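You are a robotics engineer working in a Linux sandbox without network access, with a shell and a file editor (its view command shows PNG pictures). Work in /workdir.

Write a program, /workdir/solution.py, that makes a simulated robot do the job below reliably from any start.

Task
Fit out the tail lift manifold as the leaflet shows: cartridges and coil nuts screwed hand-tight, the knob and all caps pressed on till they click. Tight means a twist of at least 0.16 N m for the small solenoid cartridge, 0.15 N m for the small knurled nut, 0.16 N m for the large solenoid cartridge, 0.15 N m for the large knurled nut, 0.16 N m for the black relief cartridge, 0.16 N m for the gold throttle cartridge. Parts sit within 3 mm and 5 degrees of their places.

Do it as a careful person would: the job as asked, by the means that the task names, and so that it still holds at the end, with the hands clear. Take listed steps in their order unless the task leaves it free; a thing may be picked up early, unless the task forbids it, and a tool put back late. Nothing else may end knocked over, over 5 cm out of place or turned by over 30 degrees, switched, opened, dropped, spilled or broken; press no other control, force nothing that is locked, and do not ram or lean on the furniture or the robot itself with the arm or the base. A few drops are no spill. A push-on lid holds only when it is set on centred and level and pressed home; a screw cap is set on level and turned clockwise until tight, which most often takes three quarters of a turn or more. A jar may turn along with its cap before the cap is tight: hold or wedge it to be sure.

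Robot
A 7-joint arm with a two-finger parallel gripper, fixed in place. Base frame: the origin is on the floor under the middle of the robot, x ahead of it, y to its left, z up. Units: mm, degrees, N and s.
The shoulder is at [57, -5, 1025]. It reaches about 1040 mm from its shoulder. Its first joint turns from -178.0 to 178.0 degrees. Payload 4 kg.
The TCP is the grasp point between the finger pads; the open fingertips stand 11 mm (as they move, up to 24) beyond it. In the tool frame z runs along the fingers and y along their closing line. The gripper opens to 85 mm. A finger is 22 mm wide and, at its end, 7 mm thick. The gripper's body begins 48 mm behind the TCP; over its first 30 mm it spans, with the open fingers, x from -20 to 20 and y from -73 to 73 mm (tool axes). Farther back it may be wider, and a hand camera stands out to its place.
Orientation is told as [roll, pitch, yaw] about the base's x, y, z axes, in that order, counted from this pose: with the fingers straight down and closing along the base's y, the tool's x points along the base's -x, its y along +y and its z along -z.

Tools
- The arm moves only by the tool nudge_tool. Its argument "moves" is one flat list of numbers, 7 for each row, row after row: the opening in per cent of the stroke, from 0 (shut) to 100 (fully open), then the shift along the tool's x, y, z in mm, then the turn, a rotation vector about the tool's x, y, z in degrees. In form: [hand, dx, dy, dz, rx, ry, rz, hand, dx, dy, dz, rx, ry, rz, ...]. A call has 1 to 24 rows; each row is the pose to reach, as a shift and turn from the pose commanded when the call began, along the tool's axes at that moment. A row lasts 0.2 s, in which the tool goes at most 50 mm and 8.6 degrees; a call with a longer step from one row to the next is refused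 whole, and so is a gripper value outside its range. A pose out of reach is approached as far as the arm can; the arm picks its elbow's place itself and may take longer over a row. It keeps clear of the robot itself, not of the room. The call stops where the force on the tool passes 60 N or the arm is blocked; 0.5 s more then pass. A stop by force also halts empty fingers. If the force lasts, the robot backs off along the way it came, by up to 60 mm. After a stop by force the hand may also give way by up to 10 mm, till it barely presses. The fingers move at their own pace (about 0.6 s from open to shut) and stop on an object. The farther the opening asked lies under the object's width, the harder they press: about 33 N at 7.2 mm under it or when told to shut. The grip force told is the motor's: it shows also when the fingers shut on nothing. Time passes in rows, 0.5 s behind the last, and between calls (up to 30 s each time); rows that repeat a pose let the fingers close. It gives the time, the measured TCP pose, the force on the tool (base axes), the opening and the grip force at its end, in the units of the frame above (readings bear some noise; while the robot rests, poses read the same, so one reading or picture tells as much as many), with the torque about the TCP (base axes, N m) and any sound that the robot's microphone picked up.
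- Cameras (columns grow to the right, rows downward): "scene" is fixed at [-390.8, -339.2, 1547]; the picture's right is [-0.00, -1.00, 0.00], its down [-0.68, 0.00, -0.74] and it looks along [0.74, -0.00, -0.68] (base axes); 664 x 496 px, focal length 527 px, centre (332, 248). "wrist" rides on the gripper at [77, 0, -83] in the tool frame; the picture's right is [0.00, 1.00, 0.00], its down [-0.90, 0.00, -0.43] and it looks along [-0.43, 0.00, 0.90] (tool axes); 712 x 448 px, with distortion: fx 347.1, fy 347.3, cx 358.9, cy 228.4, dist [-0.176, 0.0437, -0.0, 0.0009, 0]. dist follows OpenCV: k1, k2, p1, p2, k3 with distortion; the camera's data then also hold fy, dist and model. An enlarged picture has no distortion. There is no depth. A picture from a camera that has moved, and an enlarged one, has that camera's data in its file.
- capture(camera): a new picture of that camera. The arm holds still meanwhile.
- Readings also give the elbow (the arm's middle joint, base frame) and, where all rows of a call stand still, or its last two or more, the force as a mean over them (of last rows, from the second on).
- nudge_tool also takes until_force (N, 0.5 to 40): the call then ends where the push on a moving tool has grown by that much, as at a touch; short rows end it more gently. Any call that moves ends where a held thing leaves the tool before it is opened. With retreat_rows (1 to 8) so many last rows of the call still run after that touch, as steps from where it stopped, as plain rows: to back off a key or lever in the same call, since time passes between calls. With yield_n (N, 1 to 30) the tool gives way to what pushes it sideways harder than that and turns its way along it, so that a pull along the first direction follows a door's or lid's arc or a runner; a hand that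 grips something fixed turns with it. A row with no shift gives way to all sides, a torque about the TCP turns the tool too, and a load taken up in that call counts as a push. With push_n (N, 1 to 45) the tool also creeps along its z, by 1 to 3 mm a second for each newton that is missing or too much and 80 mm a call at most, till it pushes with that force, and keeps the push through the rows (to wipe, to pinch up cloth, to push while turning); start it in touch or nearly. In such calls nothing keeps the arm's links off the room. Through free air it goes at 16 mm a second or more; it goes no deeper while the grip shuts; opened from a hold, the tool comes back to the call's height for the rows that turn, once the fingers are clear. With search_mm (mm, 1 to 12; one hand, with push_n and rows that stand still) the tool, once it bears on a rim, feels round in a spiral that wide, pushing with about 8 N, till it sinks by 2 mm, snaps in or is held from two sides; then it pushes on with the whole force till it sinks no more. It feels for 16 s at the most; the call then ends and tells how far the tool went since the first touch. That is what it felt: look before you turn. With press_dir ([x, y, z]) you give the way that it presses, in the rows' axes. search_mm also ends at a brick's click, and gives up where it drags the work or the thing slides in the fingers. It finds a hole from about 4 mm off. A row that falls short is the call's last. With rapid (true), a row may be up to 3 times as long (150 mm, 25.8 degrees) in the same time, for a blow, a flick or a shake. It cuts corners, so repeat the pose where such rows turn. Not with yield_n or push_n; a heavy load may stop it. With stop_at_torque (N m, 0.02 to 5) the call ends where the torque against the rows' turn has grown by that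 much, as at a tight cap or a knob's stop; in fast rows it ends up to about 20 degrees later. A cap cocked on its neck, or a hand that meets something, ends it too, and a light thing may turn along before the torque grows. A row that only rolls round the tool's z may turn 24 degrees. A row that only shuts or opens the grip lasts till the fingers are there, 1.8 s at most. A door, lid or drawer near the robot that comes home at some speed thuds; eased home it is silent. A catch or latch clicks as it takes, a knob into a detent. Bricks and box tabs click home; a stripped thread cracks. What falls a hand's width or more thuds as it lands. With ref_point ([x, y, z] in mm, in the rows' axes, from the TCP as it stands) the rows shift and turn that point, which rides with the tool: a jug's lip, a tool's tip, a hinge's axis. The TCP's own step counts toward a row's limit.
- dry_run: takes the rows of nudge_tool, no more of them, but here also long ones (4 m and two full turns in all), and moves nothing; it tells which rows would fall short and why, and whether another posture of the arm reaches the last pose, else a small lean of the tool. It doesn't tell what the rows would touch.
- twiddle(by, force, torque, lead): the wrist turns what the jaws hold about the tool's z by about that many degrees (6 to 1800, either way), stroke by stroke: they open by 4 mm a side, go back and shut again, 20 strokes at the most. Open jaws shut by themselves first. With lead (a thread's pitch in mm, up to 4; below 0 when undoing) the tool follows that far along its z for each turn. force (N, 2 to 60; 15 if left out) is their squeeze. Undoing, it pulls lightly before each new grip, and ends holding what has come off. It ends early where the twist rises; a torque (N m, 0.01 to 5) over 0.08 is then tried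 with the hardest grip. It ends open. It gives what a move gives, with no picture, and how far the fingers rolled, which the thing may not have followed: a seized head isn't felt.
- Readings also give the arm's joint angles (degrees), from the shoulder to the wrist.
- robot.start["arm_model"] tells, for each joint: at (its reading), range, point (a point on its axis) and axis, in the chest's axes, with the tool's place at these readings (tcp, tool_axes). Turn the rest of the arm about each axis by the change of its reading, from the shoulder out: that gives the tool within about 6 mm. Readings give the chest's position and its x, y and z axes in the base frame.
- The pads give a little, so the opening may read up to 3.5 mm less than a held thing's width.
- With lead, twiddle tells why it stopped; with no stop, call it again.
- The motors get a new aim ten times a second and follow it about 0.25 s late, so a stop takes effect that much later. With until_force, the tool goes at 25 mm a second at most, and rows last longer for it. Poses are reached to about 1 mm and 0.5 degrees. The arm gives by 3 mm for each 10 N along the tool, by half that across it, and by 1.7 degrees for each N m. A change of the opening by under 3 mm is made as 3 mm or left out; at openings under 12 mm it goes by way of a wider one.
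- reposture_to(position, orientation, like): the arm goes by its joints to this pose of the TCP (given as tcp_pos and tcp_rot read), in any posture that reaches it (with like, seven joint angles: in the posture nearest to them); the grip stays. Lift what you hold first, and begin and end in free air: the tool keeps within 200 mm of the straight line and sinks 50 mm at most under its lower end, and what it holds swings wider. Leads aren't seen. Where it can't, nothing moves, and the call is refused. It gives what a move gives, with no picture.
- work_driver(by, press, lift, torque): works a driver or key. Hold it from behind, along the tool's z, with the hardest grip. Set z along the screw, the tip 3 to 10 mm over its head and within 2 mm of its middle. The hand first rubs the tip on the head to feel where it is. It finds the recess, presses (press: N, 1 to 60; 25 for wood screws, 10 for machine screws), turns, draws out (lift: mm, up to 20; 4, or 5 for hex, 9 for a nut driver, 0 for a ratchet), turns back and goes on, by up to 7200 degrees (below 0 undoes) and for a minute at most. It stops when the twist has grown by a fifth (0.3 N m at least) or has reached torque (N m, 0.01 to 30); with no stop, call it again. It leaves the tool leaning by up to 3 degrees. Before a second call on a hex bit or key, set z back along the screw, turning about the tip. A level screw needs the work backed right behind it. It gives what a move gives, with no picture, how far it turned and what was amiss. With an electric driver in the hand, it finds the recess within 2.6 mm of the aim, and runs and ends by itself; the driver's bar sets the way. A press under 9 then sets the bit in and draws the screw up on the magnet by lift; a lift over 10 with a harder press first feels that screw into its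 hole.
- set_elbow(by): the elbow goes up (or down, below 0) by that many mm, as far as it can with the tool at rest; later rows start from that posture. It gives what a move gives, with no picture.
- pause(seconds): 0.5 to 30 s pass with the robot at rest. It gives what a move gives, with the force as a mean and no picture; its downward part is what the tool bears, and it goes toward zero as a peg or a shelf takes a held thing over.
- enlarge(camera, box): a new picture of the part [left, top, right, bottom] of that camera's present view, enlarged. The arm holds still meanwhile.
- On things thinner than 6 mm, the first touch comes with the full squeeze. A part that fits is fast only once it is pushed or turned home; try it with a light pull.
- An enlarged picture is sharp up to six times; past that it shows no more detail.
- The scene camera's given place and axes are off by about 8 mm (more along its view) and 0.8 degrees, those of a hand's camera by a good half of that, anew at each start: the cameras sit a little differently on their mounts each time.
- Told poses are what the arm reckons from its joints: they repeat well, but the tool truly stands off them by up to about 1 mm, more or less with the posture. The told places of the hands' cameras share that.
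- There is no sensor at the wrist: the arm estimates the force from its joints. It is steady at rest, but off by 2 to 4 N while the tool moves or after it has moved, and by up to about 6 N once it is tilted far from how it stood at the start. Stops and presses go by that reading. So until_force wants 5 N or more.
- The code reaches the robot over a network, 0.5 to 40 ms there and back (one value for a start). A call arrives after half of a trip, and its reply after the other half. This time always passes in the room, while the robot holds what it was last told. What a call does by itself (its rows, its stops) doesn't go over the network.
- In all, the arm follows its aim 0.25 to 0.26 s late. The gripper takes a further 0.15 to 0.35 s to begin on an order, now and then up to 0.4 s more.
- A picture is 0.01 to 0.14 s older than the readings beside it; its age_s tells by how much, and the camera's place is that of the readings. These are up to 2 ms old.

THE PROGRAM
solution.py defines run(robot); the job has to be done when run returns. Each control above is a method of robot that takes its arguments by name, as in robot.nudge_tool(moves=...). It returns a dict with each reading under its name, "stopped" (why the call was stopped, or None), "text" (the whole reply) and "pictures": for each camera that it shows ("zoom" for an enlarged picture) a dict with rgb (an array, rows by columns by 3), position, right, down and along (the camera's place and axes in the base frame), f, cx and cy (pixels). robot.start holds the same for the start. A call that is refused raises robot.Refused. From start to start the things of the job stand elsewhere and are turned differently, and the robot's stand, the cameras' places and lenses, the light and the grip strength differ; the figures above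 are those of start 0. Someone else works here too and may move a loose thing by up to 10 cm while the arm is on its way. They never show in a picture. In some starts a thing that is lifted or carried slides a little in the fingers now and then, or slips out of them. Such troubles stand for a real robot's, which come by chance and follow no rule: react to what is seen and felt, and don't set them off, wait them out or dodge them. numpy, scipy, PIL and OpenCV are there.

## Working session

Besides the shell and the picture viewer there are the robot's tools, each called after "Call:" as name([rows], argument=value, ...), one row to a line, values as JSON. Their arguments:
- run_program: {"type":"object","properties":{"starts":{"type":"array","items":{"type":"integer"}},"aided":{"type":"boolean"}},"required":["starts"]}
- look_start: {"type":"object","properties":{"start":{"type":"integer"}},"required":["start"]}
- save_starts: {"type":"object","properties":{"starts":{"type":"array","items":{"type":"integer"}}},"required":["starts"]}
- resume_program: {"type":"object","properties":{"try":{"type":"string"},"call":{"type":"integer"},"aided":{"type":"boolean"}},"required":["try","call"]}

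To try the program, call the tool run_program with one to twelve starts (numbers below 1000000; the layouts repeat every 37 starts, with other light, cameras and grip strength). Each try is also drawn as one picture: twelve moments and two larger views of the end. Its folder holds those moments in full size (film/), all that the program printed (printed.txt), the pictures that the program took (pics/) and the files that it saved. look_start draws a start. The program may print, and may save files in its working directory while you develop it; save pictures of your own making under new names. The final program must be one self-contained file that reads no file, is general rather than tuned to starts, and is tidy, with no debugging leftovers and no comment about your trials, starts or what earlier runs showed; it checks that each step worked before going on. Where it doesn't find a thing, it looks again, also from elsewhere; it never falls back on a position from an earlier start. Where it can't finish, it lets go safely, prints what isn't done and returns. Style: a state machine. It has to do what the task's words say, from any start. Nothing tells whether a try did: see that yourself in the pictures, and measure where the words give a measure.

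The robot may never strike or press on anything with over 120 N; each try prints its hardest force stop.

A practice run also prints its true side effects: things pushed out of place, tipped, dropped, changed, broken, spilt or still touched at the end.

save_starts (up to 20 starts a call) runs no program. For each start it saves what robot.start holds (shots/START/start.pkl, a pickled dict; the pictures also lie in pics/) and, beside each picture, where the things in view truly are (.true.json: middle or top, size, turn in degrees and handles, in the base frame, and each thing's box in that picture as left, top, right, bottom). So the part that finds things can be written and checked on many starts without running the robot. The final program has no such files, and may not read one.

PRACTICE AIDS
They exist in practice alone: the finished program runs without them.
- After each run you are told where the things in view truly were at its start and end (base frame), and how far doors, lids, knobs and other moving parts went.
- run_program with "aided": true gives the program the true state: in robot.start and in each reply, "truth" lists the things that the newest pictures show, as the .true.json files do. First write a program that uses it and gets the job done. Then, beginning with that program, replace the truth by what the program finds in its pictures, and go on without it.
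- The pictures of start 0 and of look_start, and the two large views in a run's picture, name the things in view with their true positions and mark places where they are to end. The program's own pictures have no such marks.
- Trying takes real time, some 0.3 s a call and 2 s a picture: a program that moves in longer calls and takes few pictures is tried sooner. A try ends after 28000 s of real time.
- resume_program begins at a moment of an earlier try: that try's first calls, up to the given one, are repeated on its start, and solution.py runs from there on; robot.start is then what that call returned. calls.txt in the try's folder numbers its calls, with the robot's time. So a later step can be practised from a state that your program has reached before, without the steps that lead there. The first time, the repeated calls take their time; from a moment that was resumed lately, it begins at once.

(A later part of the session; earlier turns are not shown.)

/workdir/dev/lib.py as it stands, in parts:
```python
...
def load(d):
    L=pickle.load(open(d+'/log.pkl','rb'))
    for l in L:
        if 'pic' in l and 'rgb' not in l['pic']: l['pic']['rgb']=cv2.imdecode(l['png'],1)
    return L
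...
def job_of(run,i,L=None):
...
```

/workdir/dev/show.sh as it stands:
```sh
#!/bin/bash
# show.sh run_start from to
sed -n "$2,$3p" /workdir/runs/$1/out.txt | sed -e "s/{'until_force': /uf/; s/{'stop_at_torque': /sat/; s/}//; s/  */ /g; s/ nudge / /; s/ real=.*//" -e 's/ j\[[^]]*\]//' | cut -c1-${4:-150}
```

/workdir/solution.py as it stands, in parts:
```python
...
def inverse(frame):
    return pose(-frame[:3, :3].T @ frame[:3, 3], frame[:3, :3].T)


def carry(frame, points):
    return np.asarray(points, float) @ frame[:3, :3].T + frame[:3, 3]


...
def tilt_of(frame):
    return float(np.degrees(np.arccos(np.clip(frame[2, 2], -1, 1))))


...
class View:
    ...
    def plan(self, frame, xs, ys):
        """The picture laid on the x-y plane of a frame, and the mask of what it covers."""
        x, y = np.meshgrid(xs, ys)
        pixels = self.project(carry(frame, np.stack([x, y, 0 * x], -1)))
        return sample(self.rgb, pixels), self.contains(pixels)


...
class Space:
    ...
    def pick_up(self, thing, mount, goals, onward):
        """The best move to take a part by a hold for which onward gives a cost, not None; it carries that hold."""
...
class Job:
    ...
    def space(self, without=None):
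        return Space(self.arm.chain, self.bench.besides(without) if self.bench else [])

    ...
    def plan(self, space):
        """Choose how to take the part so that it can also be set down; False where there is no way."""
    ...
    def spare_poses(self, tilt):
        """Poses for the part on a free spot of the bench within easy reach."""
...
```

```bash
cd /workdir; export OMP_NUM_THREADS=1 OPENBLAS_NUM_THREADS=1; cat tmp/t3.py; cat tmp/top.py; grep -n -E '^[A-Z]|^[a-z]|plan |pic ' runs/023_start28/out.txt | cut -c1-170 | sed 's/ real=.*//' | sed -n 20,110p | grep -v pic
```

```text
exec(open('/workdir/dev/lib.py').read())
def tryplan(run,i,L,name=None):
    J=job_of(run,i,L); Mi=inverse(J.manifold); t0=time.time()
    if name: J.part=min((t for t in J.bench.loose if t.kind.name==name),key=lambda t:np.linalg.norm(t.middle-J.manifold[:3,3]))
    print(run,i,J.part.kind.name,carry(Mi,J.part.middle),'head',heading(Mi[:3,:3]@J.part.frame[:3,2]),'tilt',tilt_of(J.part.frame),end=' ')
    J.aside=False; d=J.plan(J.space()); s=None if d else J.make_room().__name__
    print('direct',d,s,J.move and (round(J.move.cost,1),J.move.hold.width,round(180-tilt_of(J.move.tool))),end=' ')
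    w=J.space(without=J.part).way_out(J.part,J.bench.top,0); print('shove',w and (Mi[:3,:3]@w[1],w[2]),'%.1fs'%(time.time()-t0))
L=load('/workdir/runs/020_start5')
for i,l in enumerate(L):
    if l['tag']=='shove' and i%4==0: tryplan('020_start5',i,L)
L=load('/workdir/runs/020_start3')
l=L[51]; b=bench_of(L[50]); b.update([V(L[50]),V(L[51])],[s.kind for s in STEPS[2:]],True); print([(t.kind.name,t.middle,tilt_of(t.frame),heading(t.frame[:3,2]),t.share) for t in b.loose if t.kind is YELLOW],[(t['centre'],t['yaw'],t['tilt']) for t in l['truth'] if t['name']==YELLOW.name])
tryplan('020_start3',52,L,YELLOW.name); tryplan('020_start3',79,L,YELLOW.name)
exec(open('/workdir/dev/lib.py').read())
ims=[]
for arg in sys.argv[1:]:
    run,i=arg.split(':'); L=load('/workdir/runs/'+run); l=L[int(i)]; b=bench_of(l); Mi=inverse(b.manifold)
    im=np.full((520,1200,3),255,np.uint8); px=lambda p:np.c_[carry(Mi,p)[:,0]+640,260-carry(Mi,p)[:,1]]
    g=np.array(list(product(range(-640,560,4),range(-260,260,4),(0,)))); o=beyond(b.top,carry(b.manifold,g))>0
    dots(im,px(carry(b.manifold,g[o])),(200,200,200),2.5)
    for t in b.fixed: dots(im,px(t.cloud),(120,120,120),.8)
    for t in b.loose:
        dots(im,px(t.cloud),(0,0,255),.8); p=px(t.middle[None])[0]; cv2.putText(im,''.join(w[:2] for w in t.kind.name.split()),(int(p[0])+12,int(p[1])-12),0,.4,(255,0,0),1)
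    dots(im,px(np.array([[57.,-5,0]])),(0,160,0),8); print(px(np.array([[57.,-5,0]]))-[640,260])
    ims.append(im)
cv2.imwrite('/workdir/tmp/a.png',np.vstack(ims))
52:APPROACH red port cap at P t=73
58:TAKE red port cap at P t=107
68:CARRY_OVER red port cap at P t=117
74:forced: drop at share 0.42
75:red port cap at P: the red port cap has slipped out of the fingers
76:RECOVER red port cap at P t=122
78:CHOOSE red port cap at P t=123
79:SEEK red port cap at P t=123
87:CHOOSE red port cap at P t=131
88:  plan red port cap at [ -95.81 -151.31  -59.41] tilt 0 tooltilt 0 phi 0 tip [0.   0.   3.37] w 24 open 40 cost 6.5 aside False
89:APPROACH red port cap at P t=131
90:EXAMINE red port cap at P t=131
96:CHOOSE red port cap at P t=138
97:MAKE_ROOM red port cap at P t=138
98:SHOVE red port cap at P t=138
109:CHOOSE red port cap at P t=166
110:  plan red port cap at [-104.64 -127.53  -59.27] tilt 0 tooltilt 0 phi 0 tip [0.   0.   3.37] w 24 open 40 cost 6.0 aside False
111:APPROACH red port cap at P t=166
112:EXAMINE red port cap at P t=166
118:CHOOSE red port cap at P t=175
119:MAKE_ROOM red port cap at P t=175
120:SHOVE red port cap at P t=175
131:CHOOSE red port cap at P t=201
132:  plan red port cap at [-110.89 -113.03  -59.2 ] tilt 0 tooltilt 0 phi 0 tip [0.   0.   3.37] w 24 open 40 cost 6.0 aside False
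133:APPROACH red port cap at P t=201
134:EXAMINE red port cap at P t=201
140:CHOOSE red port cap at P t=210
141:MAKE_ROOM red port cap at P t=210
142:SHOVE red port cap at P t=210
153:CHOOSE red port cap at P t=234
154:  plan red port cap at [-130.13 -113.69  -59.36] tilt 0 tooltilt 0 phi 0 tip [0.   0.   3.37] w 24 open 40 cost 6.0 aside False
155:APPROACH red port cap at P t=234
156:EXAMINE red port cap at P t=234
162:CHOOSE red port cap at P t=239
163:MAKE_ROOM red port cap at P t=239
164:SHOVE red port cap at P t=239
175:CHOOSE red port cap at P t=263
176:MAKE_ROOM red port cap at P t=263
177:SHOVE red port cap at P t=263
188:CHOOSE red port cap at P t=287
189:MAKE_ROOM red port cap at P t=287
190:SHOVE red port cap at P t=287
201:CHOOSE red port cap at P t=312
202:  plan red port cap at [-134.11 -126.77  -59.38] tilt 0 tooltilt 0 phi 0 tip [0.   0.   3.37] w 24 open 40 cost 6.0 aside False
203:APPROACH red port cap at P t=312
204:EXAMINE red port cap at P t=312
210:CHOOSE red port cap at P t=317
211:MAKE_ROOM red port cap at P t=317
212:SHOVE red port cap at P t=317
223:CHOOSE red port cap at P t=340
224:  plan red port cap at [-151.52 -131.64  -59.36] tilt 0 tooltilt 0 phi 0 tip [0.   0.   3.37] w 24 open 40 cost 6.0 aside False
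225:APPROACH red port cap at P t=340
226:EXAMINE red port cap at P t=340
232:CHOOSE red port cap at P t=346
233:MAKE_ROOM red port cap at P t=346
234:SHOVE red port cap at P t=346
245:CHOOSE red port cap at P t=370
246:MAKE_ROOM red port cap at P t=370
```

```bash
cd /workdir; export OMP_NUM_THREADS=1 OPENBLAS_NUM_THREADS=1; for r in 023_start23 021_start1 021_start5 021_start11; do grep -o -E 'j\[[^]]*\]' runs/$r/out.txt | tr -d 'j[]' | awk 'NR%14==0 {printf "%d ", $3} END {print ""}'; done; grep -l set_elbow runs/*/solution.py | head -3
cat > tmp/t8.py <<'E'
exec(open('/workdir/dev/lib.py').read())
L=load('/workdir/runs/023_start28')
for i,l in enumerate(L[:60]):
    if l['tag']=='shove':
        J=job_of('023_start28',i,L); Mi=inverse(J.manifold); J.aside=True; t0=time.time()
        print(i,carry(Mi,J.part.middle),tilt_of(J.part.frame),np.hypot(*(J.part.middle-J.arm.chain.shoulder)[:2]))
        for tilt in (0,90):
            J.spare=J.spare_poses(tilt); sp=J.space()
            print('  tilt',tilt,carry(Mi,J.spare[0][:3,3]),np.hypot(*(J.spare[0][:3,3]-J.arm.chain.shoulder)[:2]),J.plan(sp), 'any',bool(sp.pick_up(J.part,J.mount,J.spare,lambda w,h:0)), time.time()-t0)
        if i>30: break
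E
python tmp/t8.py; python tmp/top.py 023_start28:25
```

```text
30 -1 -11 4 9 1 -11 15 5 17 6 -4 10 9 15 -35 -78 -58 -61 -66 -44 -26 -76 -49 -30 -58 -75 -43 -41 -31 -29 10 6 9 8 -31 16 52 9 8 12 14 -66 -18 -1 -54 -18 -36 -67 -84 69 23 -51 -79 -81 -90 -67 -45 -27 -22 -34 -32 51 
25 -1 -20 6 1 7 -17 11 7 10 1 -3 -37 -56 -39 5 -56 -59 -56 -43 -41 -47 -27 -60 -67 -66 -24 -19 -20 -16 -16 -17 -55 -38 -61 -54 -64 -49 -11 -4 -8 
22 -4 6 3 6 8 37 23 14 -79 15 4 3 9 13 27 19 -40 -38 -61 -38 -9 -40 -65 -64 -15 -57 -4 15 14 -54 -63 -30 -24 -44 -30 -33 -29 14 -41 -24 -52 -54 -40 -36 -40 -41 -53 
30 -1 -5 -12 0 4 0 -13 11 10 14 9 11 -2 -66 -48 -44 -66 -47 -46 19 -45 -41 -15 35 -79 -78 -47 -50 -42 -43 15 -29 -58 -44 -42 -32 -68 -63 -9 -60 -54 -53 
22 [ -95.69 -151.14  -59.06] 180.0 421.1948184658239
  tilt 0 [ 200. -140.  -68.] 472.1898498024259 False any False 0.5278379917144775
  tilt 90 [ 207.62 -143.76  -56.  ] 472.26634885034684 False any True 3.7150559425354004
23 [-110.82 -125.75  -59.11] 180.0 449.25646527887494
  tilt 0 [ 200. -140.  -68.] 472.1898498024259 False any False 0.1010904312133789
  tilt 90 [ 207.62 -143.76  -56.  ] 472.26634885034684 False any True 2.6731956005096436
26 [-105.1  -128.12  -58.91] 180.0 445.6768585544291
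  tilt 0 [ 200. -140.  -68.] 472.1898498024259 False any False 0.10266542434692383
  tilt 90 [ 207.62 -143.76  -56.  ] 472.26634885034684 False any True 2.653993844985962
27 [-115.99 -109.96  -58.98] 180.0 465.81185098067954
  tilt 0 [ 200. -140.  -68.] 472.1898498024259 False any False 0.0882112979888916
  tilt 90 [ 207.62 -143.76  -56.  ] 472.26634885034684 False any True 2.6056180000305176
30 [-111.34 -113.77  -58.8 ] 180.0 461.05129773917855
  tilt 0 [ 200. -140.  -68.] 472.1898498024259 False any False 0.09193992614746094
  tilt 90 [ 207.62 -143.76  -56.  ] 472.26634885034684 False any True 2.4155616760253906
31 [-132.92 -113.66  -58.87] 180.0 466.41675198699204
  tilt 0 [ 200. -140.  -68.] 472.1898498024259 False any False 0.11107635498046875
  tilt 90 [ 207.62 -143.76  -56.  ] 472.26634885034684 False any True 2.6220123767852783
[[ -7.31 565.62]]
```

View /workdir/tmp/a.png

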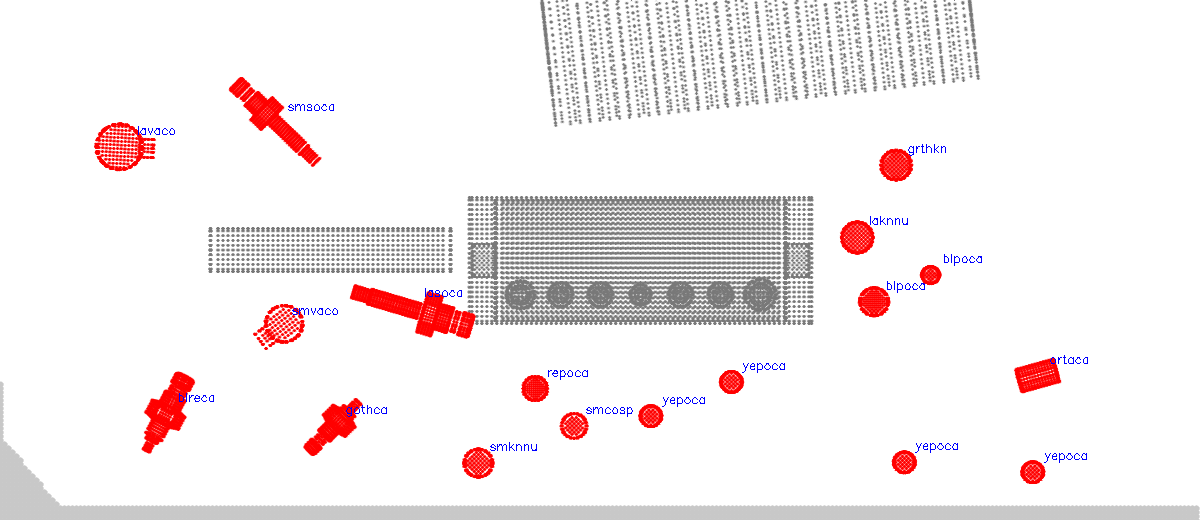

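```bash
cd /workdir; for s in 23 24 26; do echo == $s; grep -n -E 'valve coil at|gauge \[|verdict.*coil|forced|plan .*coil|knurled nut at' runs/023_start$s/out.txt | awk '/valve coil/{f=1} f' | grep -v -E 'CHOOSE|APPROACH|RECOVER|fit ' | cut -c1-150 | sed 's/ real=.*//' | head -60; done
```

```text
== 23
949:  plan small valve coil at [-268.76   54.63  -48.23] tilt 0 tooltilt 0 phi 0 tip [ 0.    0.   29.25] w 37 open 53 cost 10.8 aside False
956:TAKE small valve coil at SV1 t=1356
966:CARRY_OVER small valve coil at SV1 t=1368
975:SET_ON small valve coil at SV1 t=1375
981:INSPECT small valve coil at SV1 t=1386
986:  gauge [0.1  0.43 0.38 0.36 2.59] proof True
988:  plan large valve coil at [-437.69 -178.71  -43.62] tilt 0 tooltilt 0 phi 0 tip [ 0.    0.   15.33] w 46 open 62 cost 5.5 aside False
995:TAKE large valve coil at SV2 t=1395
1005:CARRY_OVER large valve coil at SV2 t=1409
1012:forced: drop at share 0.95
1013:large valve coil at SV2: the large valve coil has slipped out of the fingers
1017:SEEK large valve coil at SV2 t=1421
1026:MAKE_ROOM large valve coil at SV2 t=1429
1027:  plan large valve coil at [-142.93 -115.42  -40.16] tilt 90 tooltilt 47 phi 45 tip [-1.24 -2.14 38.61] w 46 open 62 cost 50.7 aside True
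1046:TAKE large valve coil at SV2 t=1463
1056:CARRY_OVER large valve coil at SV2 t=1475
1064:PUT_ASIDE large valve coil at SV2 t=1481
1070:  plan large valve coil at [-321.41 -154.74  -43.  ] tilt 0 tooltilt 0 phi 0 tip [-0.   -0.   15.33] w 46 open 62 cost 3.9 aside False
1077:TAKE large valve coil at SV2 t=1493
1087:CARRY_OVER large valve coil at SV2 t=1505
1097:SET_ON large valve coil at SV2 t=1513
1103:INSPECT large valve coil at SV2 t=1526
1108:  gauge [ 0.13  0.09  0.05  1.05 -0.03] proof True
1110:  plan small knurled nut at [-213.36  -91.93  -61.33] tilt 0 tooltilt 0 phi 0 tip [0.   0.   5.25] w 28 open 44 cost 8.3 aside False
1117:TAKE small knurled nut at SV1 t=1532
1127:CARRY_OVER small knurled nut at SV1 t=1542
1133:forced: drop at share 0.73
1134:small knurled nut at SV1: the small knurled nut has slipped out of the fingers
1138:SEEK small knurled nut at SV1 t=1550
1147:  plan small knurled nut at [-409.35  -27.85  -60.6 ] tilt 0 tooltilt 0 phi 0 tip [0.   0.   5.25] w 28 open 44 cost 10.7 aside False
1154:TAKE small knurled nut at SV1 t=1565
1164:CARRY_OVER small knurled nut at SV1 t=1575
1174:SET_ON small knurled nut at SV1 t=1583
1179:SCREW small knurled nut at SV1 t=1588
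1201:INSPECT small knurled nut at SV1 t=1814
1206:  gauge [-0.37  0.29  0.39  0.29  0.  ] proof False
1213:  gauge [-0.09 -0.11 -0.19  0.56 -0.  ] proof False
1214:TIGHTEN small knurled nut at SV1 t=1824
1254:INSPECT small knurled nut at SV1 t=1899
1259:  gauge [0.78 0.72 0.16 0.32 0.  ] proof False
1266:  gauge [ 0.89 -0.43  0.56  1.71  0.  ] proof False
1267:TIGHTEN small knurled nut at SV1 t=1912
1320:INSPECT small knurled nut at SV1 t=2016
1325:  gauge [ 0.9   0.74 -0.03  0.27  0.  ] proof False
1332:  gauge [ 0.74 -0.28  0.51  1.87 -0.  ] proof False
1333:TIGHTEN small knurled nut at SV1 t=2028
1337:small knurled nut at SV1: the arm finds no way there
1341:INSPECT small knurled nut at SV1 t=2040
1346:  gauge [ 0.41  0.15 -1.2   1.2  -0.  ] proof False
1354:  gauge [ 0.81 -0.56  0.31  2.14 -0.  ] proof False
1355:TIGHTEN small knurled nut at SV1 t=2054
1403:INSPECT small knurled nut at SV1 t=2144
1408:  gauge [ 0.74  0.26  0.11  0.76 -0.  ] proof True
1410:  plan large knurled nut at [ -89.76 -134.31  -61.58] tilt 0 tooltilt 0 phi 0 tip [0.   0.   5.25] w 31 open 47 cost 8.8 aside False
1417:TAKE large knurled nut at SV2 t=2151
1427:CARRY_OVER large knurled nut at SV2 t=2160
1436:SET_ON large knurled nut at SV2 t=2166
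1441:SCREW large knurled nut at SV2 t=2172
1460:TIGHTEN large knurled nut at SV2 t=2357
1478:INSPECT large knurled nut at SV2 t=2378
== 24
1440:  plan small valve coil at [-330.3  -151.82  -48.55] tilt 0 tooltilt 0 phi 0 tip [ 0.  0. 12.] w 37 open 53 cost 6.6 aside False
1447:TAKE small valve coil at SV1 t=1915
1457:CARRY_OVER small valve coil at SV1 t=1928
1463:forced: drop at share 0.81
1464:small valve coil at SV1: the small valve coil has slipped out of the fingers
1468:SEEK small valve coil at SV1 t=1937
1492:  plan small valve coil at [-253.12 -233.41  -47.54] tilt 90 tooltilt 60 phi 30 tip [-1.52 -0.87 35.47] w 37 open 53 cost 58.2 aside False
1500:TAKE small valve coil at SV1 t=1976
1510:CARRY_OVER small valve coil at SV1 t=1988
1520:SET_ON small valve coil at SV1 t=1996
1526:INSPECT small valve coil at SV1 t=2008
1531:  gauge [0.63 0.44 0.56 0.65 0.08] proof True
1533:  plan large valve coil at [ -52.84 -108.54  -43.58] tilt 0 tooltilt 0 phi 0 tip [ 0.    0.   22.75] w 46 open 62 cost 7.4 aside False
1541:TAKE large valve coil at SV2 t=2021
1551:CARRY_OVER large valve coil at SV2 t=2034
1561:SET_ON large valve coil at SV2 t=2043
1567:INSPECT large valve coil at SV2 t=2056
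1572:  gauge [0.33 0.26 0.73 0.08 0.46] proof True
1574:  plan small knurled nut at [  19.05 -214.19  -60.94] tilt 0 tooltilt 8 phi 8 tip [-0.32  0.32  5.28] w 28 open 44 cost 19.9 aside False
1581:TAKE small knurled nut at SV1 t=2063
1591:CARRY_OVER small knurled nut at SV1 t=2072
1597:forced: drop at share 0.87
1598:small knurled nut at SV1: the small knurled nut has slipped out of the fingers
1602:SEEK small knurled nut at SV1 t=2081
1648:  plan small knurled nut at [-105.25   -8.39    7.29] tilt 0 tooltilt 15 phi 15 tip [ 4.06 -4.06  4.29] w 28 open 39 cost 33.6 aside False
1656:TAKE small knurled nut at SV1 t=2180
1666:CARRY_OVER small knurled nut at SV1 t=2189
1676:SET_ON small knurled nut at SV1 t=2198
1681:SCREW small knurled nut at SV1 t=2204
1703:TIGHTEN small knurled nut at SV1 t=2390
1721:INSPECT small knurled nut at SV1 t=2413
1726:  gauge [0.19 0.43 0.14 0.21 0.  ] proof True
1728:  plan large knurled nut at [-107.81 -208.98  -61.32] tilt 0 tooltilt 0 phi 0 tip [0.   0.   5.25] w 31 open 47 cost 16.1 aside False
1735:TAKE large knurled nut at SV2 t=2420
1745:CARRY_OVER large knurled nut at SV2 t=2430
1754:SET_ON large knurled nut at SV2 t=2437
1759:SCREW large knurled nut at SV2 t=2442
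1781:TIGHTEN large knurled nut at SV2 t=2631
1799:INSPECT large knurled nut at SV2 t=2651
1804:  gauge [-0.01  0.43 -0.03  0.75  0.  ] proof True
1887:  gauge [-0.02  0.14  0.28  0.04 -0.  ] proof True
1933:  gauge [ 0.13  0.69  1.61  1.64 -0.  ] proof True
1957:  verdict small coil spacer at SV1 [-0.85  0.18  0.5 ] 0 0.0 28.0
1958:  verdict large coil spacer at SV2 [-0.14  0.21  0.5 ] 0 0.0 -58.0
1959:  verdict small valve coil at SV1 [ 0.56  0.38 -0.  ] 0 -4.0 -139.0
1960:  verdict large valve coil at SV2 [-0.14  0.42 -0.  ] 0 1.0 -134.0
1961:  verdict small knurled nut at SV1 [-0.85  0.18 -0.5 ] 0 0.0 -49.0
1962:  verdict large knurled nut at SV2 [-0.14  0.21 -0.5 ] 0 0.0 -109.0
== 26
998:  plan small valve coil at [-277.27 -203.1   -48.48] tilt 0 tooltilt 0 phi 0 tip [ 0.    0.   17.75] w 37 open 53 cost 9.3 aside False
1005:TAKE small valve coil at SV1 t=1340
1015:CARRY_OVER small valve coil at SV1 t=1354
1021:forced: drop at share 0.47
1022:small valve coil at SV1: the small valve coil has slipped out of the fingers
1026:SEEK small valve coil at SV1 t=1361
1035:MAKE_ROOM small valve coil at SV1 t=1369
1036:  plan small valve coil at [-242.29 -104.58  -44.89] tilt 90 tooltilt 46 phi 45 tip [-1.24 -2.14 24.53] w 37 open 53 cost 41.7 aside True
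1043:TAKE small valve coil at SV1 t=1384
1053:CARRY_OVER small valve coil at SV1 t=1397
1061:PUT_ASIDE small valve coil at SV1 t=1402
1067:  plan small valve coil at [-399.99 -145.45  -48.  ] tilt 0 tooltilt 0 phi 0 tip [-0.    0.   17.75] w 37 open 53 cost 6.7 aside False
1074:TAKE small valve coil at SV1 t=1414
1084:CARRY_OVER small valve coil at SV1 t=1428
1094:SET_ON small valve coil at SV1 t=1436
1100:INSPECT small valve coil at SV1 t=1448
1105:  gauge [0.01 0.32 0.37 1.21 1.8 ] proof True
1107:  plan large valve coil at [-202.19 -170.22  -43.7 ] tilt 0 tooltilt 0 phi 0 tip [ 0.    0.   22.75] w 46 open 62 cost 7.6 aside False
1114:TAKE large valve coil at SV2 t=1456
1124:CARRY_OVER large valve coil at SV2 t=1469
1133:SET_ON large valve coil at SV2 t=1475
1139:INSPECT large valve coil at SV2 t=1488
1144:  gauge [-0.09  0.59  0.37  0.35  0.09] proof True
1146:  plan small knurled nut at [-114.42  115.81  -60.79] tilt 0 tooltilt 0 phi 0 tip [0.   0.   5.25] w 28 open 44 cost 10.7 aside False
1153:TAKE small knurled nut at SV1 t=1494
1163:CARRY_OVER small knurled nut at SV1 t=1505
1168:forced: drop at share 0.16
1169:small knurled nut at SV1: the small knurled nut has slipped out of the fingers
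1173:SEEK small knurled nut at SV1 t=1510
1182:  plan small knurled nut at [-115.15  115.72  -60.64] tilt 0 tooltilt 0 phi 0 tip [0.   0.   5.25] w 28 open 44 cost 10.5 aside False
1189:TAKE small knurled nut at SV1 t=1524
1199:CARRY_OVER small knurled nut at SV1 t=1534
1208:SET_ON small knurled nut at SV1 t=1539
1213:SCREW small knurled nut at SV1 t=1544
1232:TIGHTEN small knurled nut at SV1 t=1725
1250:INSPECT small knurled nut at SV1 t=1745
1255:  gauge [ 0.15  0.42 -0.03  1.21 -0.  ] proof True
1257:  plan large knurled nut at [ -69.4  -112.64  -60.92] tilt 0 tooltilt 0 phi 0 tip [0.   0.   5.25] w 31 open 47 cost 9.3 aside False
1264:TAKE large knurled nut at SV2 t=1751
1274:CARRY_OVER large knurled nut at SV2 t=1762
1283:SET_ON large knurled nut at SV2 t=1767
1288:SCREW large knurled nut at SV2 t=1773
1310:TIGHTEN large knurled nut at SV2 t=1959
1328:INSPECT large knurled nut at SV2 t=1980
1333:  gauge [ 0.12  0.35 -0.05  1.01 -0.  ] proof True
1430:  gauge [ 0.32 -0.39  0.39  0.48 -0.  ] proof True
1475:  gauge [ 0.24  0.53  1.39  1.19 -0.  ] proof True
1499:  verdict small coil spacer at SV1 [0.2  1.17 0.5 ] 0 -0.0 -174.0
1500:  verdict large coil spacer at SV2 [-0.51  1.28  0.5 ] 0 0.0 77.0
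1501:  verdict small valve coil at SV1 [-0.52  0.66  0.  ] 180 -179.9 135.0
1502:  verdict large valve coil at SV2 [-0.52  1.49  0.  ] 0 -4.9 -50.0
1503:  verdict small knurled nut at SV1 [-0.51  0.46 -0.5 ] 0 0.0 102.0
1504:  verdict large knurled nut at SV2 [-0.51  1.28 -0.5 ] 0 0.0 61.0
```

```bash
cd /workdir; for d in runs/02[013]_start*; do [ -f $d/log.pkl ] && echo $(basename $d) $(grep -A5 -E '^INSPECT .* valve coil' $d/out.txt | grep ' gauge \[' | sed 's/.* \([-0-9.]*\) *\] proof.*/\1/') '|' $(grep 'verdict.*valve coil' $d/out.txt | sed 's/.*\] //' | awk '{print $1, $2, ";"}'); done; dev/show.sh 023_start23 1174 1290 130
```

```text
020_start0 1.25 0.13 | 0 1.1 ; 0 1.1 ;
020_start1 |
020_start10 0.13 0.67 | 0 0.0 ; 0 1.0 ;
020_start21 1.45 -0.63 | 0 -0.1 ; 0 -1.1 ;
020_start3 0.96 | 0 1.1 ; 0 0.1 ;
020_start4 |
020_start5 1.18 0.34 | 0 0.1 ; 0 0.1 ;
020_start8 1.17 1.91 | 0 0.0 ; 0 0.0 ;
021_start1 -0.22 | 0 0.1 ; 0 0.1 ;
021_start11 0.78 0.35 | 0 0.1 ; 0 1.1 ;
021_start12 0.73 1.51 | 0 -0.0 ; 0 -0.0 ;
021_start13 0.03 -4.71 1.11 | 0 -0.0 ; 0 -0.0 ;
021_start14 -0.55 -0.16 | 0 -0.1 ; 0 -1.1 ;
021_start15 0.91 0.83 | 0 0.9 ; 0 -0.1 ;
021_start16 0.98 0.42 | 0 0.9 ; 0 0.9 ;
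021_start17 0.29 | 0 -0.0 ; 0 -0.0 ;
021_start4 0.45 0.15 | 0 0.0 ; 0 1.0 ;
021_start5 0.58 | 0 0.1 ; 0 -0.9 ;
021_start7 -0.65 0.38 | 0 0.0 ; 0 0.0 ;
021_start9 0.52 0.47 | 0 0.0 ; 0 0.0 ;
023_start13 0.85 -2.11 | 180 -178.0 ; 0 -2.0 ;
023_start23 2.59 -0.03 | 0 -16.0 ; 180 40.0 ;
023_start24 0.08 0.46 | 0 -4.0 ; 0 1.0 ;
023_start26 0.09 | 180 -179.9 ; 0 -4.9 ;
023_start27 0.74 1.94 | 0 -0.0 ; 0 -0.0 ;
023_start28 -1.21 | 180 177.0 ; 0 -93.0 ;
023_start29 0.02 | 180 166.0 ; 72 91.0 ;
SET_ON small knurled nut at SV1 t=1583
 c786 1584s n3 p[-106.06 24.5 109.1 ] w27.3 F[-0.4 1. 0.4] T0.22 
 c787 1586s n5 uf7 p[-106.06 24.36 98.8 ] w27.3 F[ 0.6 -0.1 0.6] T0.13 
 c788 1587s n1 p[-105.21 24.93 98.5 ] w38.1 F[0.1 0. 0.2] T0.11 
 c789 1588s n6 p[-105.63 24.78 130.2 ] w38.1 F[ 1.7 1.2 -2.4] T0.23 
SCREW small knurled nut at SV1 t=1588
 c790 1593s n18 p[-104.78 25.92 120.5 ] w57.0 F[ 1.1 0.2 -1.3] T0.15 
 c791 1594s pause n0 p[-104.71 25.84 120.4 ] w57.0 F[ 1.1 0.1 -1.4] T0.14 
 pic 195
 fit sighted/straddle [-0.14 0.17 0.02 0.01 -0.01 -0.01] share 0.82
 c793 1595s n1 p[-104.71 25.84 120.4 ] w37.1 F[ 1.1 0. -1.4] T0.14 
 c794 1596s n1 p[-104.93 25.07 113.1 ] w37.1 F[-0.3 -0.8 -0.6] T0.19 
 c795 1598s n7 uf8 p[-105.42 25.42 97.4 ] w37.1 F[ 1.1 -0.3 0.4] T0.27 
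 c796 1647s twidd n0 {'by': 720, 'force': 20, 'torque': 0.2, 'lead': 1.5 p[-105.42 24.71 97. ] w41.3 F[ 1.4 -0.8 -1. ] T0.32 finge
 c797 1650s n8 p[-105.42 24.43 97.5 ] w41.3 F[ 1. -1.5 0.2] T0.2 
 c798 1651s n1 p[-105.7 25.85 93.5 ] w41.3 F[ 0.8 -1.5 1.5] T0.28 
 c799 1700s twidd n0 {'by': 720, 'force': 20, 'torque': 0.2, 'lead': 1.5 p[-105.78 24.78 93.8 ] w41.3 F[ 0.2 0.8 -3.5] T0.2 finger
 c800 1704s n8 p[-105.28 24.57 93.8 ] w41.3 F[ 2. -2.1 -0.6] T0.3 
 c801 1704s n1 p[-105.14 25.14 90.9 ] w41.3 F[ 1.5 -2.4 -0.4] T0.29 
 c802 1754s twidd n0 {'by': 720, 'force': 20, 'torque': 0.2, 'lead': 1.5 p[-105.35 25.49 90.8 ] w41.3 F[ 1.2 -1.3 -0.2] T0.39 fing
 c803 1757s n8 p[-104.85 26.13 91.1 ] w41.3 F[ 0.7 -1.4 -1.5] T0.2 
 c804 1758s n1 p[-105.85 25.14 89.5 ] w41.3 F[ 0.4 -1.9 -1.1] T0.25 
 c805 1807s twidd n0 {'by': 720, 'force': 20, 'torque': 0.2, 'lead': 1.5 p[-105.92 25.21 89.4 ] w41.3 F[ 3. -1.1 -1.6] T0.2 finger
 c806 1811s n8 p[-105.21 25.63 89.5 ] w41.3 F[ 0.3 -0.8 -1.2] T0.18 
 c807 1811s n1 p[-105.35 25.63 89.4 ] w41.3 F[ 0.5 -1. -0.6] T0.21 
 c808 1812s n1 p[-105.14 25.7 89.4 ] w37.1 F[ 0.7 -0.8 -0.4] T0.2 
 c809 1814s n6 p[-105.63 25.21 117.8 ] w37.1 F[ 0. -0.6 -2.5] T-0.05 
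INSPECT small knurled nut at SV1 t=1814
 c810 1816s n1 p[-105.63 25.21 117.9 ] w85.0 F[ 0. -0.7 -2.5] T-0.05 
 pic 196
 fit sighted/gauge [-0.08 -0.03 -0.01 0. 0.02 -0.03] share 0.82
 pic 197
 gauge [-0.37 0.29 0.39 0.29 0. ] proof False
 c813 1821s n24 p[-122.48 -4.9 157.1 ] w85.0 F[ 2.6 -1.6 -3.1] T-0.14 
 c814 1823s n7 p[-117.43 -53.98 106.2 ] w85.0 F[ 2.8 0.9 -1.3] T-0.19 
 c815 1824s pause n0 p[-117.43 -53.98 106.5 ] w85.0 F[ 2.8 0.9 -1.1] T-0.19 
 pic 198
 fit sighted/gauge [-0.57 0.37 0.43 0.03 0.02 0.04] share 0.97
 pic 199
 gauge [-0.09 -0.11 -0.19 0.56 -0. ] proof False
TIGHTEN small knurled nut at SV1 t=1824
 c818 1830s n24 p[ 23.64 -59.66 132.8 ] w57.0 F[ 0.8 -0.2 -2.4] T0.1 
 c819 1834s n14 p[-104.78 25.49 113.8 ] w57.0 F[2.5 0.3 0.8] T0.31 
 c820 1835s pause n0 p[-104.93 25.49 114.1 ] w57.0 F[2.4 0.3 0.9] T0.31 
 pic 200
 fit sighted/straddle [-0.03 0.19 0.12 0.05 -0.01 0. ] share 0.91
 c822 1836s n1 p[-104.93 25.49 114.1 ] w37.1 F[2.4 0.2 0.8] T0.31 
 c823 1837s n2 p[-105.35 25.77 105.1 ] w37.1 F[ 1.1 -0.1 1.1] T0.25 
 c824 1839s n7 uf8 p[-105.49 25.63 89.7 ] w37.1 F[ 0.9 -0.6 1.1] T0.23 
 c825 1840s n1 p[-105.42 25.56 89.7 ] w27.3 F[ 0.9 -0.8 0.2] T0.2 
 c826 1842s n24 sat0.27 p[-105.21 25.63 89.8 ] w27.3 F[ 1.4 -0.2 0.5] T0.51 STOP 7: the torque grew by the amount asked 
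 c827 1843s n1 p[-105.28 25.7 89.8 ] w37.1 F[ 1.5 -0.4 0.5] T0.51 
 c828 1844s n1 p[-105.21 25.21 90.2 ] w37.1 F[-0.1 -0.8 -1.4] T0.39 
 c829 1844s n1 p[-104.86 25.42 89.8 ] w37.1 F[ 0. -0.7 -1.2] T0.39 
 c830 1846s n1 p[-105.14 25.84 89.1 ] w28.0 F[-0.9 0.7 -0.2] T0.29 
 c831 1851s n24 sat0.27 p[-104.71 25.7 89.2 ] w28.0 F[ 0.8 -0.9 -0.4] T0.2 
 c832 1853s n8 sat0.27 p[-104.78 25.63 89.1 ] w28.0 F[ 0.2 -0.8 0.1] T0.17 
 c833 1854s n1 p[-104.86 25.7 89.1 ] w36.8 F[ 0.5 -0.8 -0.3] T0.17 
 c834 1856s n4 p[-104.43 26.13 89.2 ] w36.8 F[ 2.5 0. -2.5] T0.13 
 c835 1857s n1 p[-105. 25.56 89.1 ] w36.8 F[ 2.5 -0.2 -2.5] T0.12 
 c836 1858s n1 p[-104.93 25.49 89.1 ] w27.6 F[ 2.2 0.3 -2.1] T0.15 
 c837 1864s n24 sat0.27 p[-105.42 25.56 89.1 ] w27.6 F[ 0.5 0.3 -0.8] T0.1 
 c838 1866s n8 sat0.27 p[-105.28 25.42 89.1 ] w27.6 F[ 0.4 0.8 -3.2] T0.23 
 c839 1867s n1 p[-105.28 25.42 89.1 ] w36.8 F[ 0.5 0.7 -3.1] T0.23 
 c840 1869s n4 p[-105. 25.84 88.9 ] w36.8 F[ 3.6 -0.3 -0.7] T0.24 
 c841 1870s n1 p[-104.86 25.28 88.6 ] w36.8 F[ 3.1 -0.8 -0.4] T0.21 
 c842 1871s n1 p[-105.49 25.35 89.1 ] w26.2 F[ 3. -0.8 -1.1] T0.13 
 c843 1878s n24 sat0.27 p[-104.93 25.63 88.8 ] w26.2 F[ 0.7 -1.7 -2.8] T0.25 
 c844 1880s n8 sat0.27 p[-105.42 25.28 88.8 ] w26.2 F[ 0. -0.2 -0.5] T0.23 
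 c845 1881s n1 p[-105.42 25.28 88.8 ] w37.1 F[ 0.1 -0.2 -0.7] T0.23 
 c846 1883s n4 p[-105. 25.7 88.9] w37.1 F[ 0.9 0.5 -0.8] T0.27 
 c847 1884s n1 p[-105. 25.7 89. ] w37.1 F[ 0.9 0.3 -0.9] T0.25 
 c848 1885s n1 p[-105.21 25.63 89.1 ] w27.3 F[ 0.9 1.1 -1.3] T0.28 
 c849 1891s n24 sat0.27 p[-105.42 25.42 89. ] w27.3 F[0. 1.2 1.3] T0.21 
 c850 1893s n8 sat0.27 p[-105.28 25.42 88.9 ] w27.3 F[0.7 1.1 1.9] T0.32 
 c851 1894s n1 p[-105.35 25.21 87.6 ] w37.1 F[ 0.9 0.7 -0.4] T0.32 
 c852 1896s n4 p[-105.77 25.49 87.9 ] w37.1 F[ 2.3 -0.8 0.2] T0.3 
 c853 1897s n1 p[-105.77 25.35 87.8 ] w37.1 F[ 2.4 -0.8 0.2] T0.29 
 c854 1898s n1 p[-105.7 25.42 87.9 ] w37.1 F[ 2.3 -0.8 0.2] T0.3 
 c855 1899s n6 p[-104.93 25.92 116.9 ] w37.1 F[ 2.2 -0.2 -2.2] T-0.05 
INSPECT small knurled nut at SV1 t=1899
 c856 1901s n1 p[-104.86 25.99 116.6 ] w85.0 F[ 1.6 0.4 -1.6] T0.01 
 pic 201
 fit sighted/gauge [-0.14 0.02 0.2 0.03 0.01 -0.03] share 0.91
 pic 202
 gauge [0.78 0.72 0.16 0.32 0. ] proof False
 c859 1907s n24 p[-149.54 27.71 144.7 ] w85.0 F[ 2.3 -0.5 -3.2] T-0.25 
 c860 1910s n16 p[-115.3 -53.7 106.7] w85.0 F[ 3. -0.7 0.9] T-0.06 
 c861 1912s pause n0 p[-115.38 -53.63 106.9 ] w85.0 F[ 3.1 -0.6 0.8] T-0.07 
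 pic 203
 fit sighted/gauge [-0.36 0.34 0.49 0.03 0.02 0.05] share 0.97
 pic 204
 gauge [ 0.89 -0.43 0.56 1.71 0. ] proof False
TIGHTEN small knurled nut at SV1 t=1912
 c864 1917s n24 p[ 25.19 -59.38 134.5 ] w57.0 F[ 1.1 0.4 -0.8] T0.08 
 c865 1921s n14 p[-104.64 25.21 114.8 ] w57.0 F[ 1.2 -0.7 -0.7] T0.27 
 c866 1922s pause n0 p[-105.77 25.63 114.7 ] w57.0 F[ 1.1 -0.9 -1.4] T0.23 
 pic 205
 fit sighted/straddle [0.11 0.46 0.16 0.05 0. 0.01] share 0.93
 c868 1923s n1 p[-105.77 25.63 114.7 ] w37.1 F[ 1.2 -0.8 -1.4] T0.23 
 c869 1924s n2 p[-104.71 26.27 106.3 ] w37.1 F[ 0.7 -0.6 -0.8] T0.39 
 c870 1926s n7 uf8 p[-104.5 25.92 90.8 ] w37.1 F[ 0.9 -0.4 -1.4] T0.29 
 c871 1927s n1 p[-104.78 25.77 90.9 ] w28.0 F[ 1. 1.3 -1.9] T0.23 
 c872 1932s n24 sat0.27 p[-105. 25.14 90.8 ] w28.0 F[1.9 2.1 1.2] T0.16 
 c873 1934s n8 sat0.27 p[-105.14 25.14 90.8 ] w28.0 F[1.5 1.7 1.7] T0.18 
 c874 1936s n1 p[-104.29 25.84 89.7 ] w36.8 F[ 1.7 -0.7 -0.4] T0.15 
 c875 1937s n4 p[-105. 25.99 91.1 ] w36.8 F[ 1.4 -0.6 -1.8] T0.17 
 c876 1938s n1 p[-105.14 25.84 90.2 ] w36.8 F[ 1.7 -0.7 -1.6] T0.19 
 c877 1939s n1 p[-105.21 25.77 90.4 ] w28.0 F[ 1.8 -0.7 -1.2] T0.2 
 c878 1946s n24 sat0.27 p[-105.21 25.63 90.4 ] w28.0 F[ 0.8 0.5 -1.4] T0.38 
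 c879 1948s n8 sat0.27 p[-105.07 25.63 90.4 ] w28.0 F[-1.3 2. -0.4] T0.24 
 c880 1950s n1 p[-105. 25.7 90.3] w36.8 F[-0.6 0.6 -0.3] T0.21 
 c881 1951s n4 p[-104.71 26.13 89.5 ] w36.8 F[ 0.8 0.5 -1.4] T0.25 
 c882 1952s n1 p[-105.56 25.85 89.4 ] w36.8 F[ 1.1 0.9 -0.8] T0.27 
 c883 1953s n1 p[-105.21 25.63 89.6 ] w26.2 F[ 0.2 1.7 -1. ] T0.25 
 c884 1958s n24 sat0.27 p[-104.86 25.14 89.5 ] w25.9 F[ 1. 2.1 -0.8] T0.33 
 c885 1960s n8 sat0.27 p[-105.21 25.21 89.5 ] w25.9 F[ 0.4 2.8 -2.2] T0.31 
```

```bash
cd /workdir; export OMP_NUM_THREADS=1 OPENBLAS_NUM_THREADS=1; cat > tmp/hist.py <<'E'
exec(open('/workdir/dev/lib.py').read())
L=load('/workdir/runs/'+sys.argv[1]); a,b=int(sys.argv[2]),int(sys.argv[3]); last={}
for i,l in list(enumerate(L))[a:b]:
    for t in l['truth'] or []:
        if any(w in t['name'] for w in sys.argv[4:]) and 'centre' in t:
            v=(tuple(carry(inverse(l['M']),t['centre']).round(1)),t['yaw'],t['tilt'])
            if last.get(t['name'])!=v: print(i,l['tag'],l['step'],t['name'],[float(x) for x in v[0]],v[1:], {k:x for k,x in t.items() if k not in('name','centre','yaw','tilt','box','size')}); last[t['name']]=v
E
python tmp/hist.py 023_start23 170 240 'small kn' 'valve coil' 'small sol'; echo; python tmp/hist.py 023_start26 140 220 'large kn' 'large valve coil' ; echo;  python tmp/hist.py 023_start24 190 260 'small kn' 'small valve coil'; dev/show.sh 023_start26 1288 1328 130; cat runs/023_start23/printed.txt | tail -30 | cut -c1-600
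```

```text
170 approach 14 small valve coil [-105.8, 30.2, 43.0] (-133.0, 0) {'foot_top_z': [831.0, 871.0]}
170 approach 14 large valve coil [-143.4, -117.5, -42.0] (-80.0, 90) {'foot_top_z': [731.0, 801.0]}
170 approach 14 small solenoid cartridge [-105.1, 25.3, 20.0] (151.0, 0) {'foot_top_z': [772.0, 884.0]}
170 approach 14 small knurled nut [-214.8, -92.7, -61.0] (-128.0, 0) {'foot_top_z': [740.0, 755.0]}
176 carry_over 14 large valve coil [-320.9, -154.9, -10.0] (61.0, 179) {'foot_top_z': [772.0, 824.0]}
178 approach 14 large valve coil [-322.3, -154.9, -43.0] (61.0, 180) {'foot_top_z': [740.0, 790.0]}
181 carry_over 14 large valve coil [-35.8, 30.9, 126.0] (45.0, 180) {'foot_top_z': [909.0, 959.0]}
183 inspect 14 large valve coil [-35.1, 30.2, 48.0] (44.0, 180) {'foot_top_z': [831.0, 881.0]}
188 seek 15 small knurled nut [-409.9, -29.0, -61.0] (58.0, 180) {'foot_top_z': [740.0, 755.0]}
193 carry_over 15 small knurled nut [-105.1, 25.3, 98.0] (-106.0, 180) {'foot_top_z': [898.0, 913.0]}
195 screw 15 small knurled nut [-105.8, 26.0, 71.0] (-104.0, 180) {'foot_top_z': [871.0, 886.0]}
196 inspect 15 small valve coil [-105.1, 30.9, 43.0] (-141.0, 0) {'foot_top_z': [831.0, 871.0]}
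196 inspect 15 small knurled nut [-105.8, 24.6, 71.0] (-118.0, 180) {'foot_top_z': [871.0, 886.0]}
201 inspect 15 small valve coil [-104.4, 30.2, 43.0] (-144.0, 0) {'foot_top_z': [831.0, 871.0]}
201 inspect 15 small knurled nut [-105.1, 25.3, 71.0] (-90.0, 180) {'foot_top_z': [871.0, 886.0]}
206 inspect 15 small valve coil [-103.7, 30.9, 43.0] (-152.0, 0) {'foot_top_z': [831.0, 871.0]}
206 inspect 15 small knurled nut [-105.1, 25.3, 71.0] (77.0, 180) {'foot_top_z': [871.0, 886.0]}
210 inspect 15 small valve coil [-104.4, 30.2, 43.0] (-149.0, 0) {'foot_top_z': [831.0, 871.0]}
210 inspect 15 large valve coil [-32.3, 20.3, 48.0] (-95.0, 180) {'foot_top_z': [831.0, 881.0]}
210 inspect 15 small knurled nut [-105.1, 25.3, 71.0] (64.0, 180) {'foot_top_z': [871.0, 886.0]}
215 inspect 15 small valve coil [-104.4, 30.2, 43.0] (-151.0, 0) {'foot_top_z': [831.0, 871.0]}
215 inspect 15 small knurled nut [-105.1, 25.3, 71.0] (-30.0, 180) {'foot_top_z': [871.0, 886.0]}

140 seek 12 large valve coil [-202.1, -170.1, -43.0] (48.0, 0) {'foot_top_z': [740.0, 790.0]}
140 seek 12 large knurled nut [-69.9, -112.6, -61.0] (81.0, 0) {'foot_top_z': [740.0, 755.0]}
179 carry_over 14 large valve coil [-35.5, 31.0, 125.0] (-44.0, 0) {'foot_top_z': [908.0, 959.0]}
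181 inspect 14 large valve coil [-35.5, 32.4, 48.0] (-45.0, 0) {'foot_top_z': [831.0, 881.0]}
200 carry_over 16 large knurled nut [-36.2, 26.1, 108.0] (81.0, 0) {'foot_top_z': [908.0, 924.0]}
202 screw 16 large knurled nut [-35.5, 26.8, 88.0] (82.0, 0) {'foot_top_z': [889.0, 904.0]}
203 tighten 16 large knurled nut [-35.5, 26.8, 80.0] (74.0, 0) {'foot_top_z': [881.0, 896.0]}
204 inspect 16 large valve coil [-35.5, 32.4, 48.0] (-50.0, 0) {'foot_top_z': [831.0, 881.0]}
204 inspect 16 large knurled nut [-35.5, 26.8, 80.0] (61.0, 0) {'foot_top_z': [881.0, 896.0]}

190 carry_over 10 small valve coil [-330.6, -151.2, -48.0] (110.0, 0) {'foot_top_z': [740.0, 780.0]}
190 carry_over 10 small knurled nut [18.7, -214.7, -61.0] (105.0, 0) {'foot_top_z': [740.0, 755.0]}
217 seek 13 small valve coil [-254.2, -234.6, -49.0] (-150.0, 90) {'foot_top_z': [733.0, 785.0]}
227 carry_over 13 small valve coil [-105.9, 31.3, 110.0] (-137.0, 0) {'foot_top_z': [898.0, 938.0]}
229 inspect 13 small valve coil [-104.4, 31.3, 43.0] (-138.0, 0) {'foot_top_z': [831.0, 871.0]}
241 seek 15 small knurled nut [-105.1, -9.0, 7.0] (135.0, 0) {'foot_top_z': [808.0, 823.0]}
258 carry_over 15 small knurled nut [-105.1, 25.0, 97.0] (-30.0, 0) {'foot_top_z': [898.0, 913.0]}
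SCREW large knurled nut at SV2 t=1773
 c838 1778s n20 p[-35.15 25.86 131.2 ] w60.8 F[ 1.2 -0.6 1.9] T-0.03 
 c839 1778s pause n0 p[-35.15 25.86 131.5 ] w60.8 F[ 1.1 -0.6 1.8] T-0.02 
 pic 202
 fit sighted/straddle [ 0.38 0.33 0.12 0. -0. -0.01] share 1.00
 c841 1780s n1 p[-35.15 25.86 131.5 ] w40.9 F[ 1.1 -0.7 1.9] T-0.02 
 c842 1780s n1 p[-33.88 25.72 122.9 ] w40.3 F[1. 0.3 1. ] T-0.01 
 c843 1782s n7 uf8 p[-34.3 25.86 107.5 ] w40.3 F[ 0. -0.2 1.4] T0.06 
 c844 1832s twidd n0 {'by': 720, 'force': 20, 'torque': 0.2, 'lead': 1.5 p[-34.37 26.64 106. ] w43.7 F[ 2.3 1.1 -0.7] T0.18 finger
 c845 1835s n8 p[-34.3 26.43 106. ] w43.7 F[ 0.5 0.9 -0.5] T-0.09 
 c846 1836s n1 p[-34.44 26.14 104.7 ] w43.7 F[ 0.9 1.4 -0.2] T-0.1 
 c847 1885s twidd n0 {'by': 720, 'force': 20, 'torque': 0.2, 'lead': 1.5 p[-34.87 26.42 102.2 ] w42.8 F[ 1.6 -0.5 -0.2] T0.03 fing
 c848 1888s n8 p[-34.73 26.71 102.5 ] w42.8 F[1.6 0.1 1.5] T-0.07 
 c849 1889s n1 p[-34.58 25.29 101.3 ] w42.8 F[ 2.1 -0.2 1.1] T0.07 
 c850 1939s twidd n0 {'by': 720, 'force': 20, 'torque': 0.2, 'lead': 1.5 p[-34.94 26.5 99.6 ] w43.7 F[ 1.4 -0.1 0.7] T-0.05 finger
 c851 1942s n8 p[-34.37 26.5 99.1 ] w43.7 F[-0.9 0.5 -0.5] T-0.01 
 c852 1943s n1 p[-34.94 25.93 99.3 ] w43.7 F[-0.1 0.3 -0.2] T-0.19 
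 c853 1955s twidd n0 {'by': 720, 'force': 20, 'torque': 0.2, 'lead': 1.5 p[-35.01 26.42 99.5 ] w42.8 F[ 0.6 1.2 -1.9] T0.05 the tw
 c854 1956s n1 p[-35.22 26.49 99.5 ] w42.8 F[-0.1 0.7 -1. ] T0.0 
 c855 1956s n1 p[-35.01 26.28 99.5 ] w42.8 F[ 0. 0.7 -0.8] T0.07 
 c856 1958s n1 p[-34.37 25.65 99.9 ] w39.5 F[-0.5 0.9 0.1] T0.08 
 c857 1959s n6 p[-34.23 25.93 127.9 ] w39.5 F[ 1.7 0.5 -2. ] T-0.16 
TIGHTEN large knurled nut at SV2 t=1959
 c858 1963s n15 p[-34.94 25.79 123.9 ] w59.6 F[0.7 0.2 0.4] T0.02 
 c859 1964s pause n0 p[-35.08 25.79 123.8 ] w59.6 F[0.6 0.1 0.4] T0.02 
 pic 203
 fit sighted/straddle [0.19 0.08 0.02 0.05 0. 0. ] share 0.97
 c861 1966s n1 p[-35.01 25.72 123.8 ] w39.5 F[ 0.4 -0.1 0.3] T-0.02 
 c862 1966s n2 p[-35.29 25.29 115.6 ] w39.5 F[-0.7 -0.8 0.3] T0.08 
 c863 1968s n7 uf8 p[-34.37 25.51 99.2 ] w39.5 F[-1.1 -0.7 0. ] T0.01 
 c864 1970s n1 p[-34.16 25.72 99.5 ] w30.8 F[-0.5 -0.7 0.4] T0.02 
 c865 1972s n24 sat0.27 p[-34.3 25.58 99.5 ] w30.8 F[ 0.5 -1.7 0.4] T-0.39 STOP 5: the torque grew by the amount asked 
 c866 1973s n1 p[-34.3 25.58 99.5 ] w39.5 F[-0.1 -1.7 0.5] T-0.16 
 c867 1973s n1 p[-34.3 25.86 100. ] w39.5 F[ 1.8 -0.6 -0.1] T-0.01 
 c868 1974s n1 p[-35.08 25.08 99.7 ] w39.5 F[ 1.8 -0.7 0.1] T0.05 
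 c869 1975s n1 p[-34.16 25.72 99.9 ] w30.5 F[ 4.6 -0.9 0. ] T0.01 
 c870 1976s n24 sat0.27 p[-34.09 25.51 99.9 ] w30.5 F[ 2.7 -0.5 0.2] T-0.21 STOP 3: the torque grew by the amount asked 
 c871 1977s n1 p[-34.09 25.51 99.9 ] w40.3 F[1.9 0.2 0.2] T-0.04 
 c872 1978s n1 p[-34.09 25.51 99.9 ] w40.3 F[1.9 0.2 0.2] T-0.04 
 c873 1980s n6 p[-34.09 25.65 128.7 ] w40.3 F[ 1.5 -0.1 -1.7] T-0.09 
INSPECT large knurled nut at SV2 t=1980
left 0 [] bad 4 ['SV2:large coil spacer:[ 0.4 -0.2  0.5] 180 -0', 'SV1:small valve coil:[-0.9  0.1 -0. ] 0 -16', 'SV2:large valve coil:[-9.4  5.6 -0. ] 180 40'] faults 8 t=2535 real=1935
```

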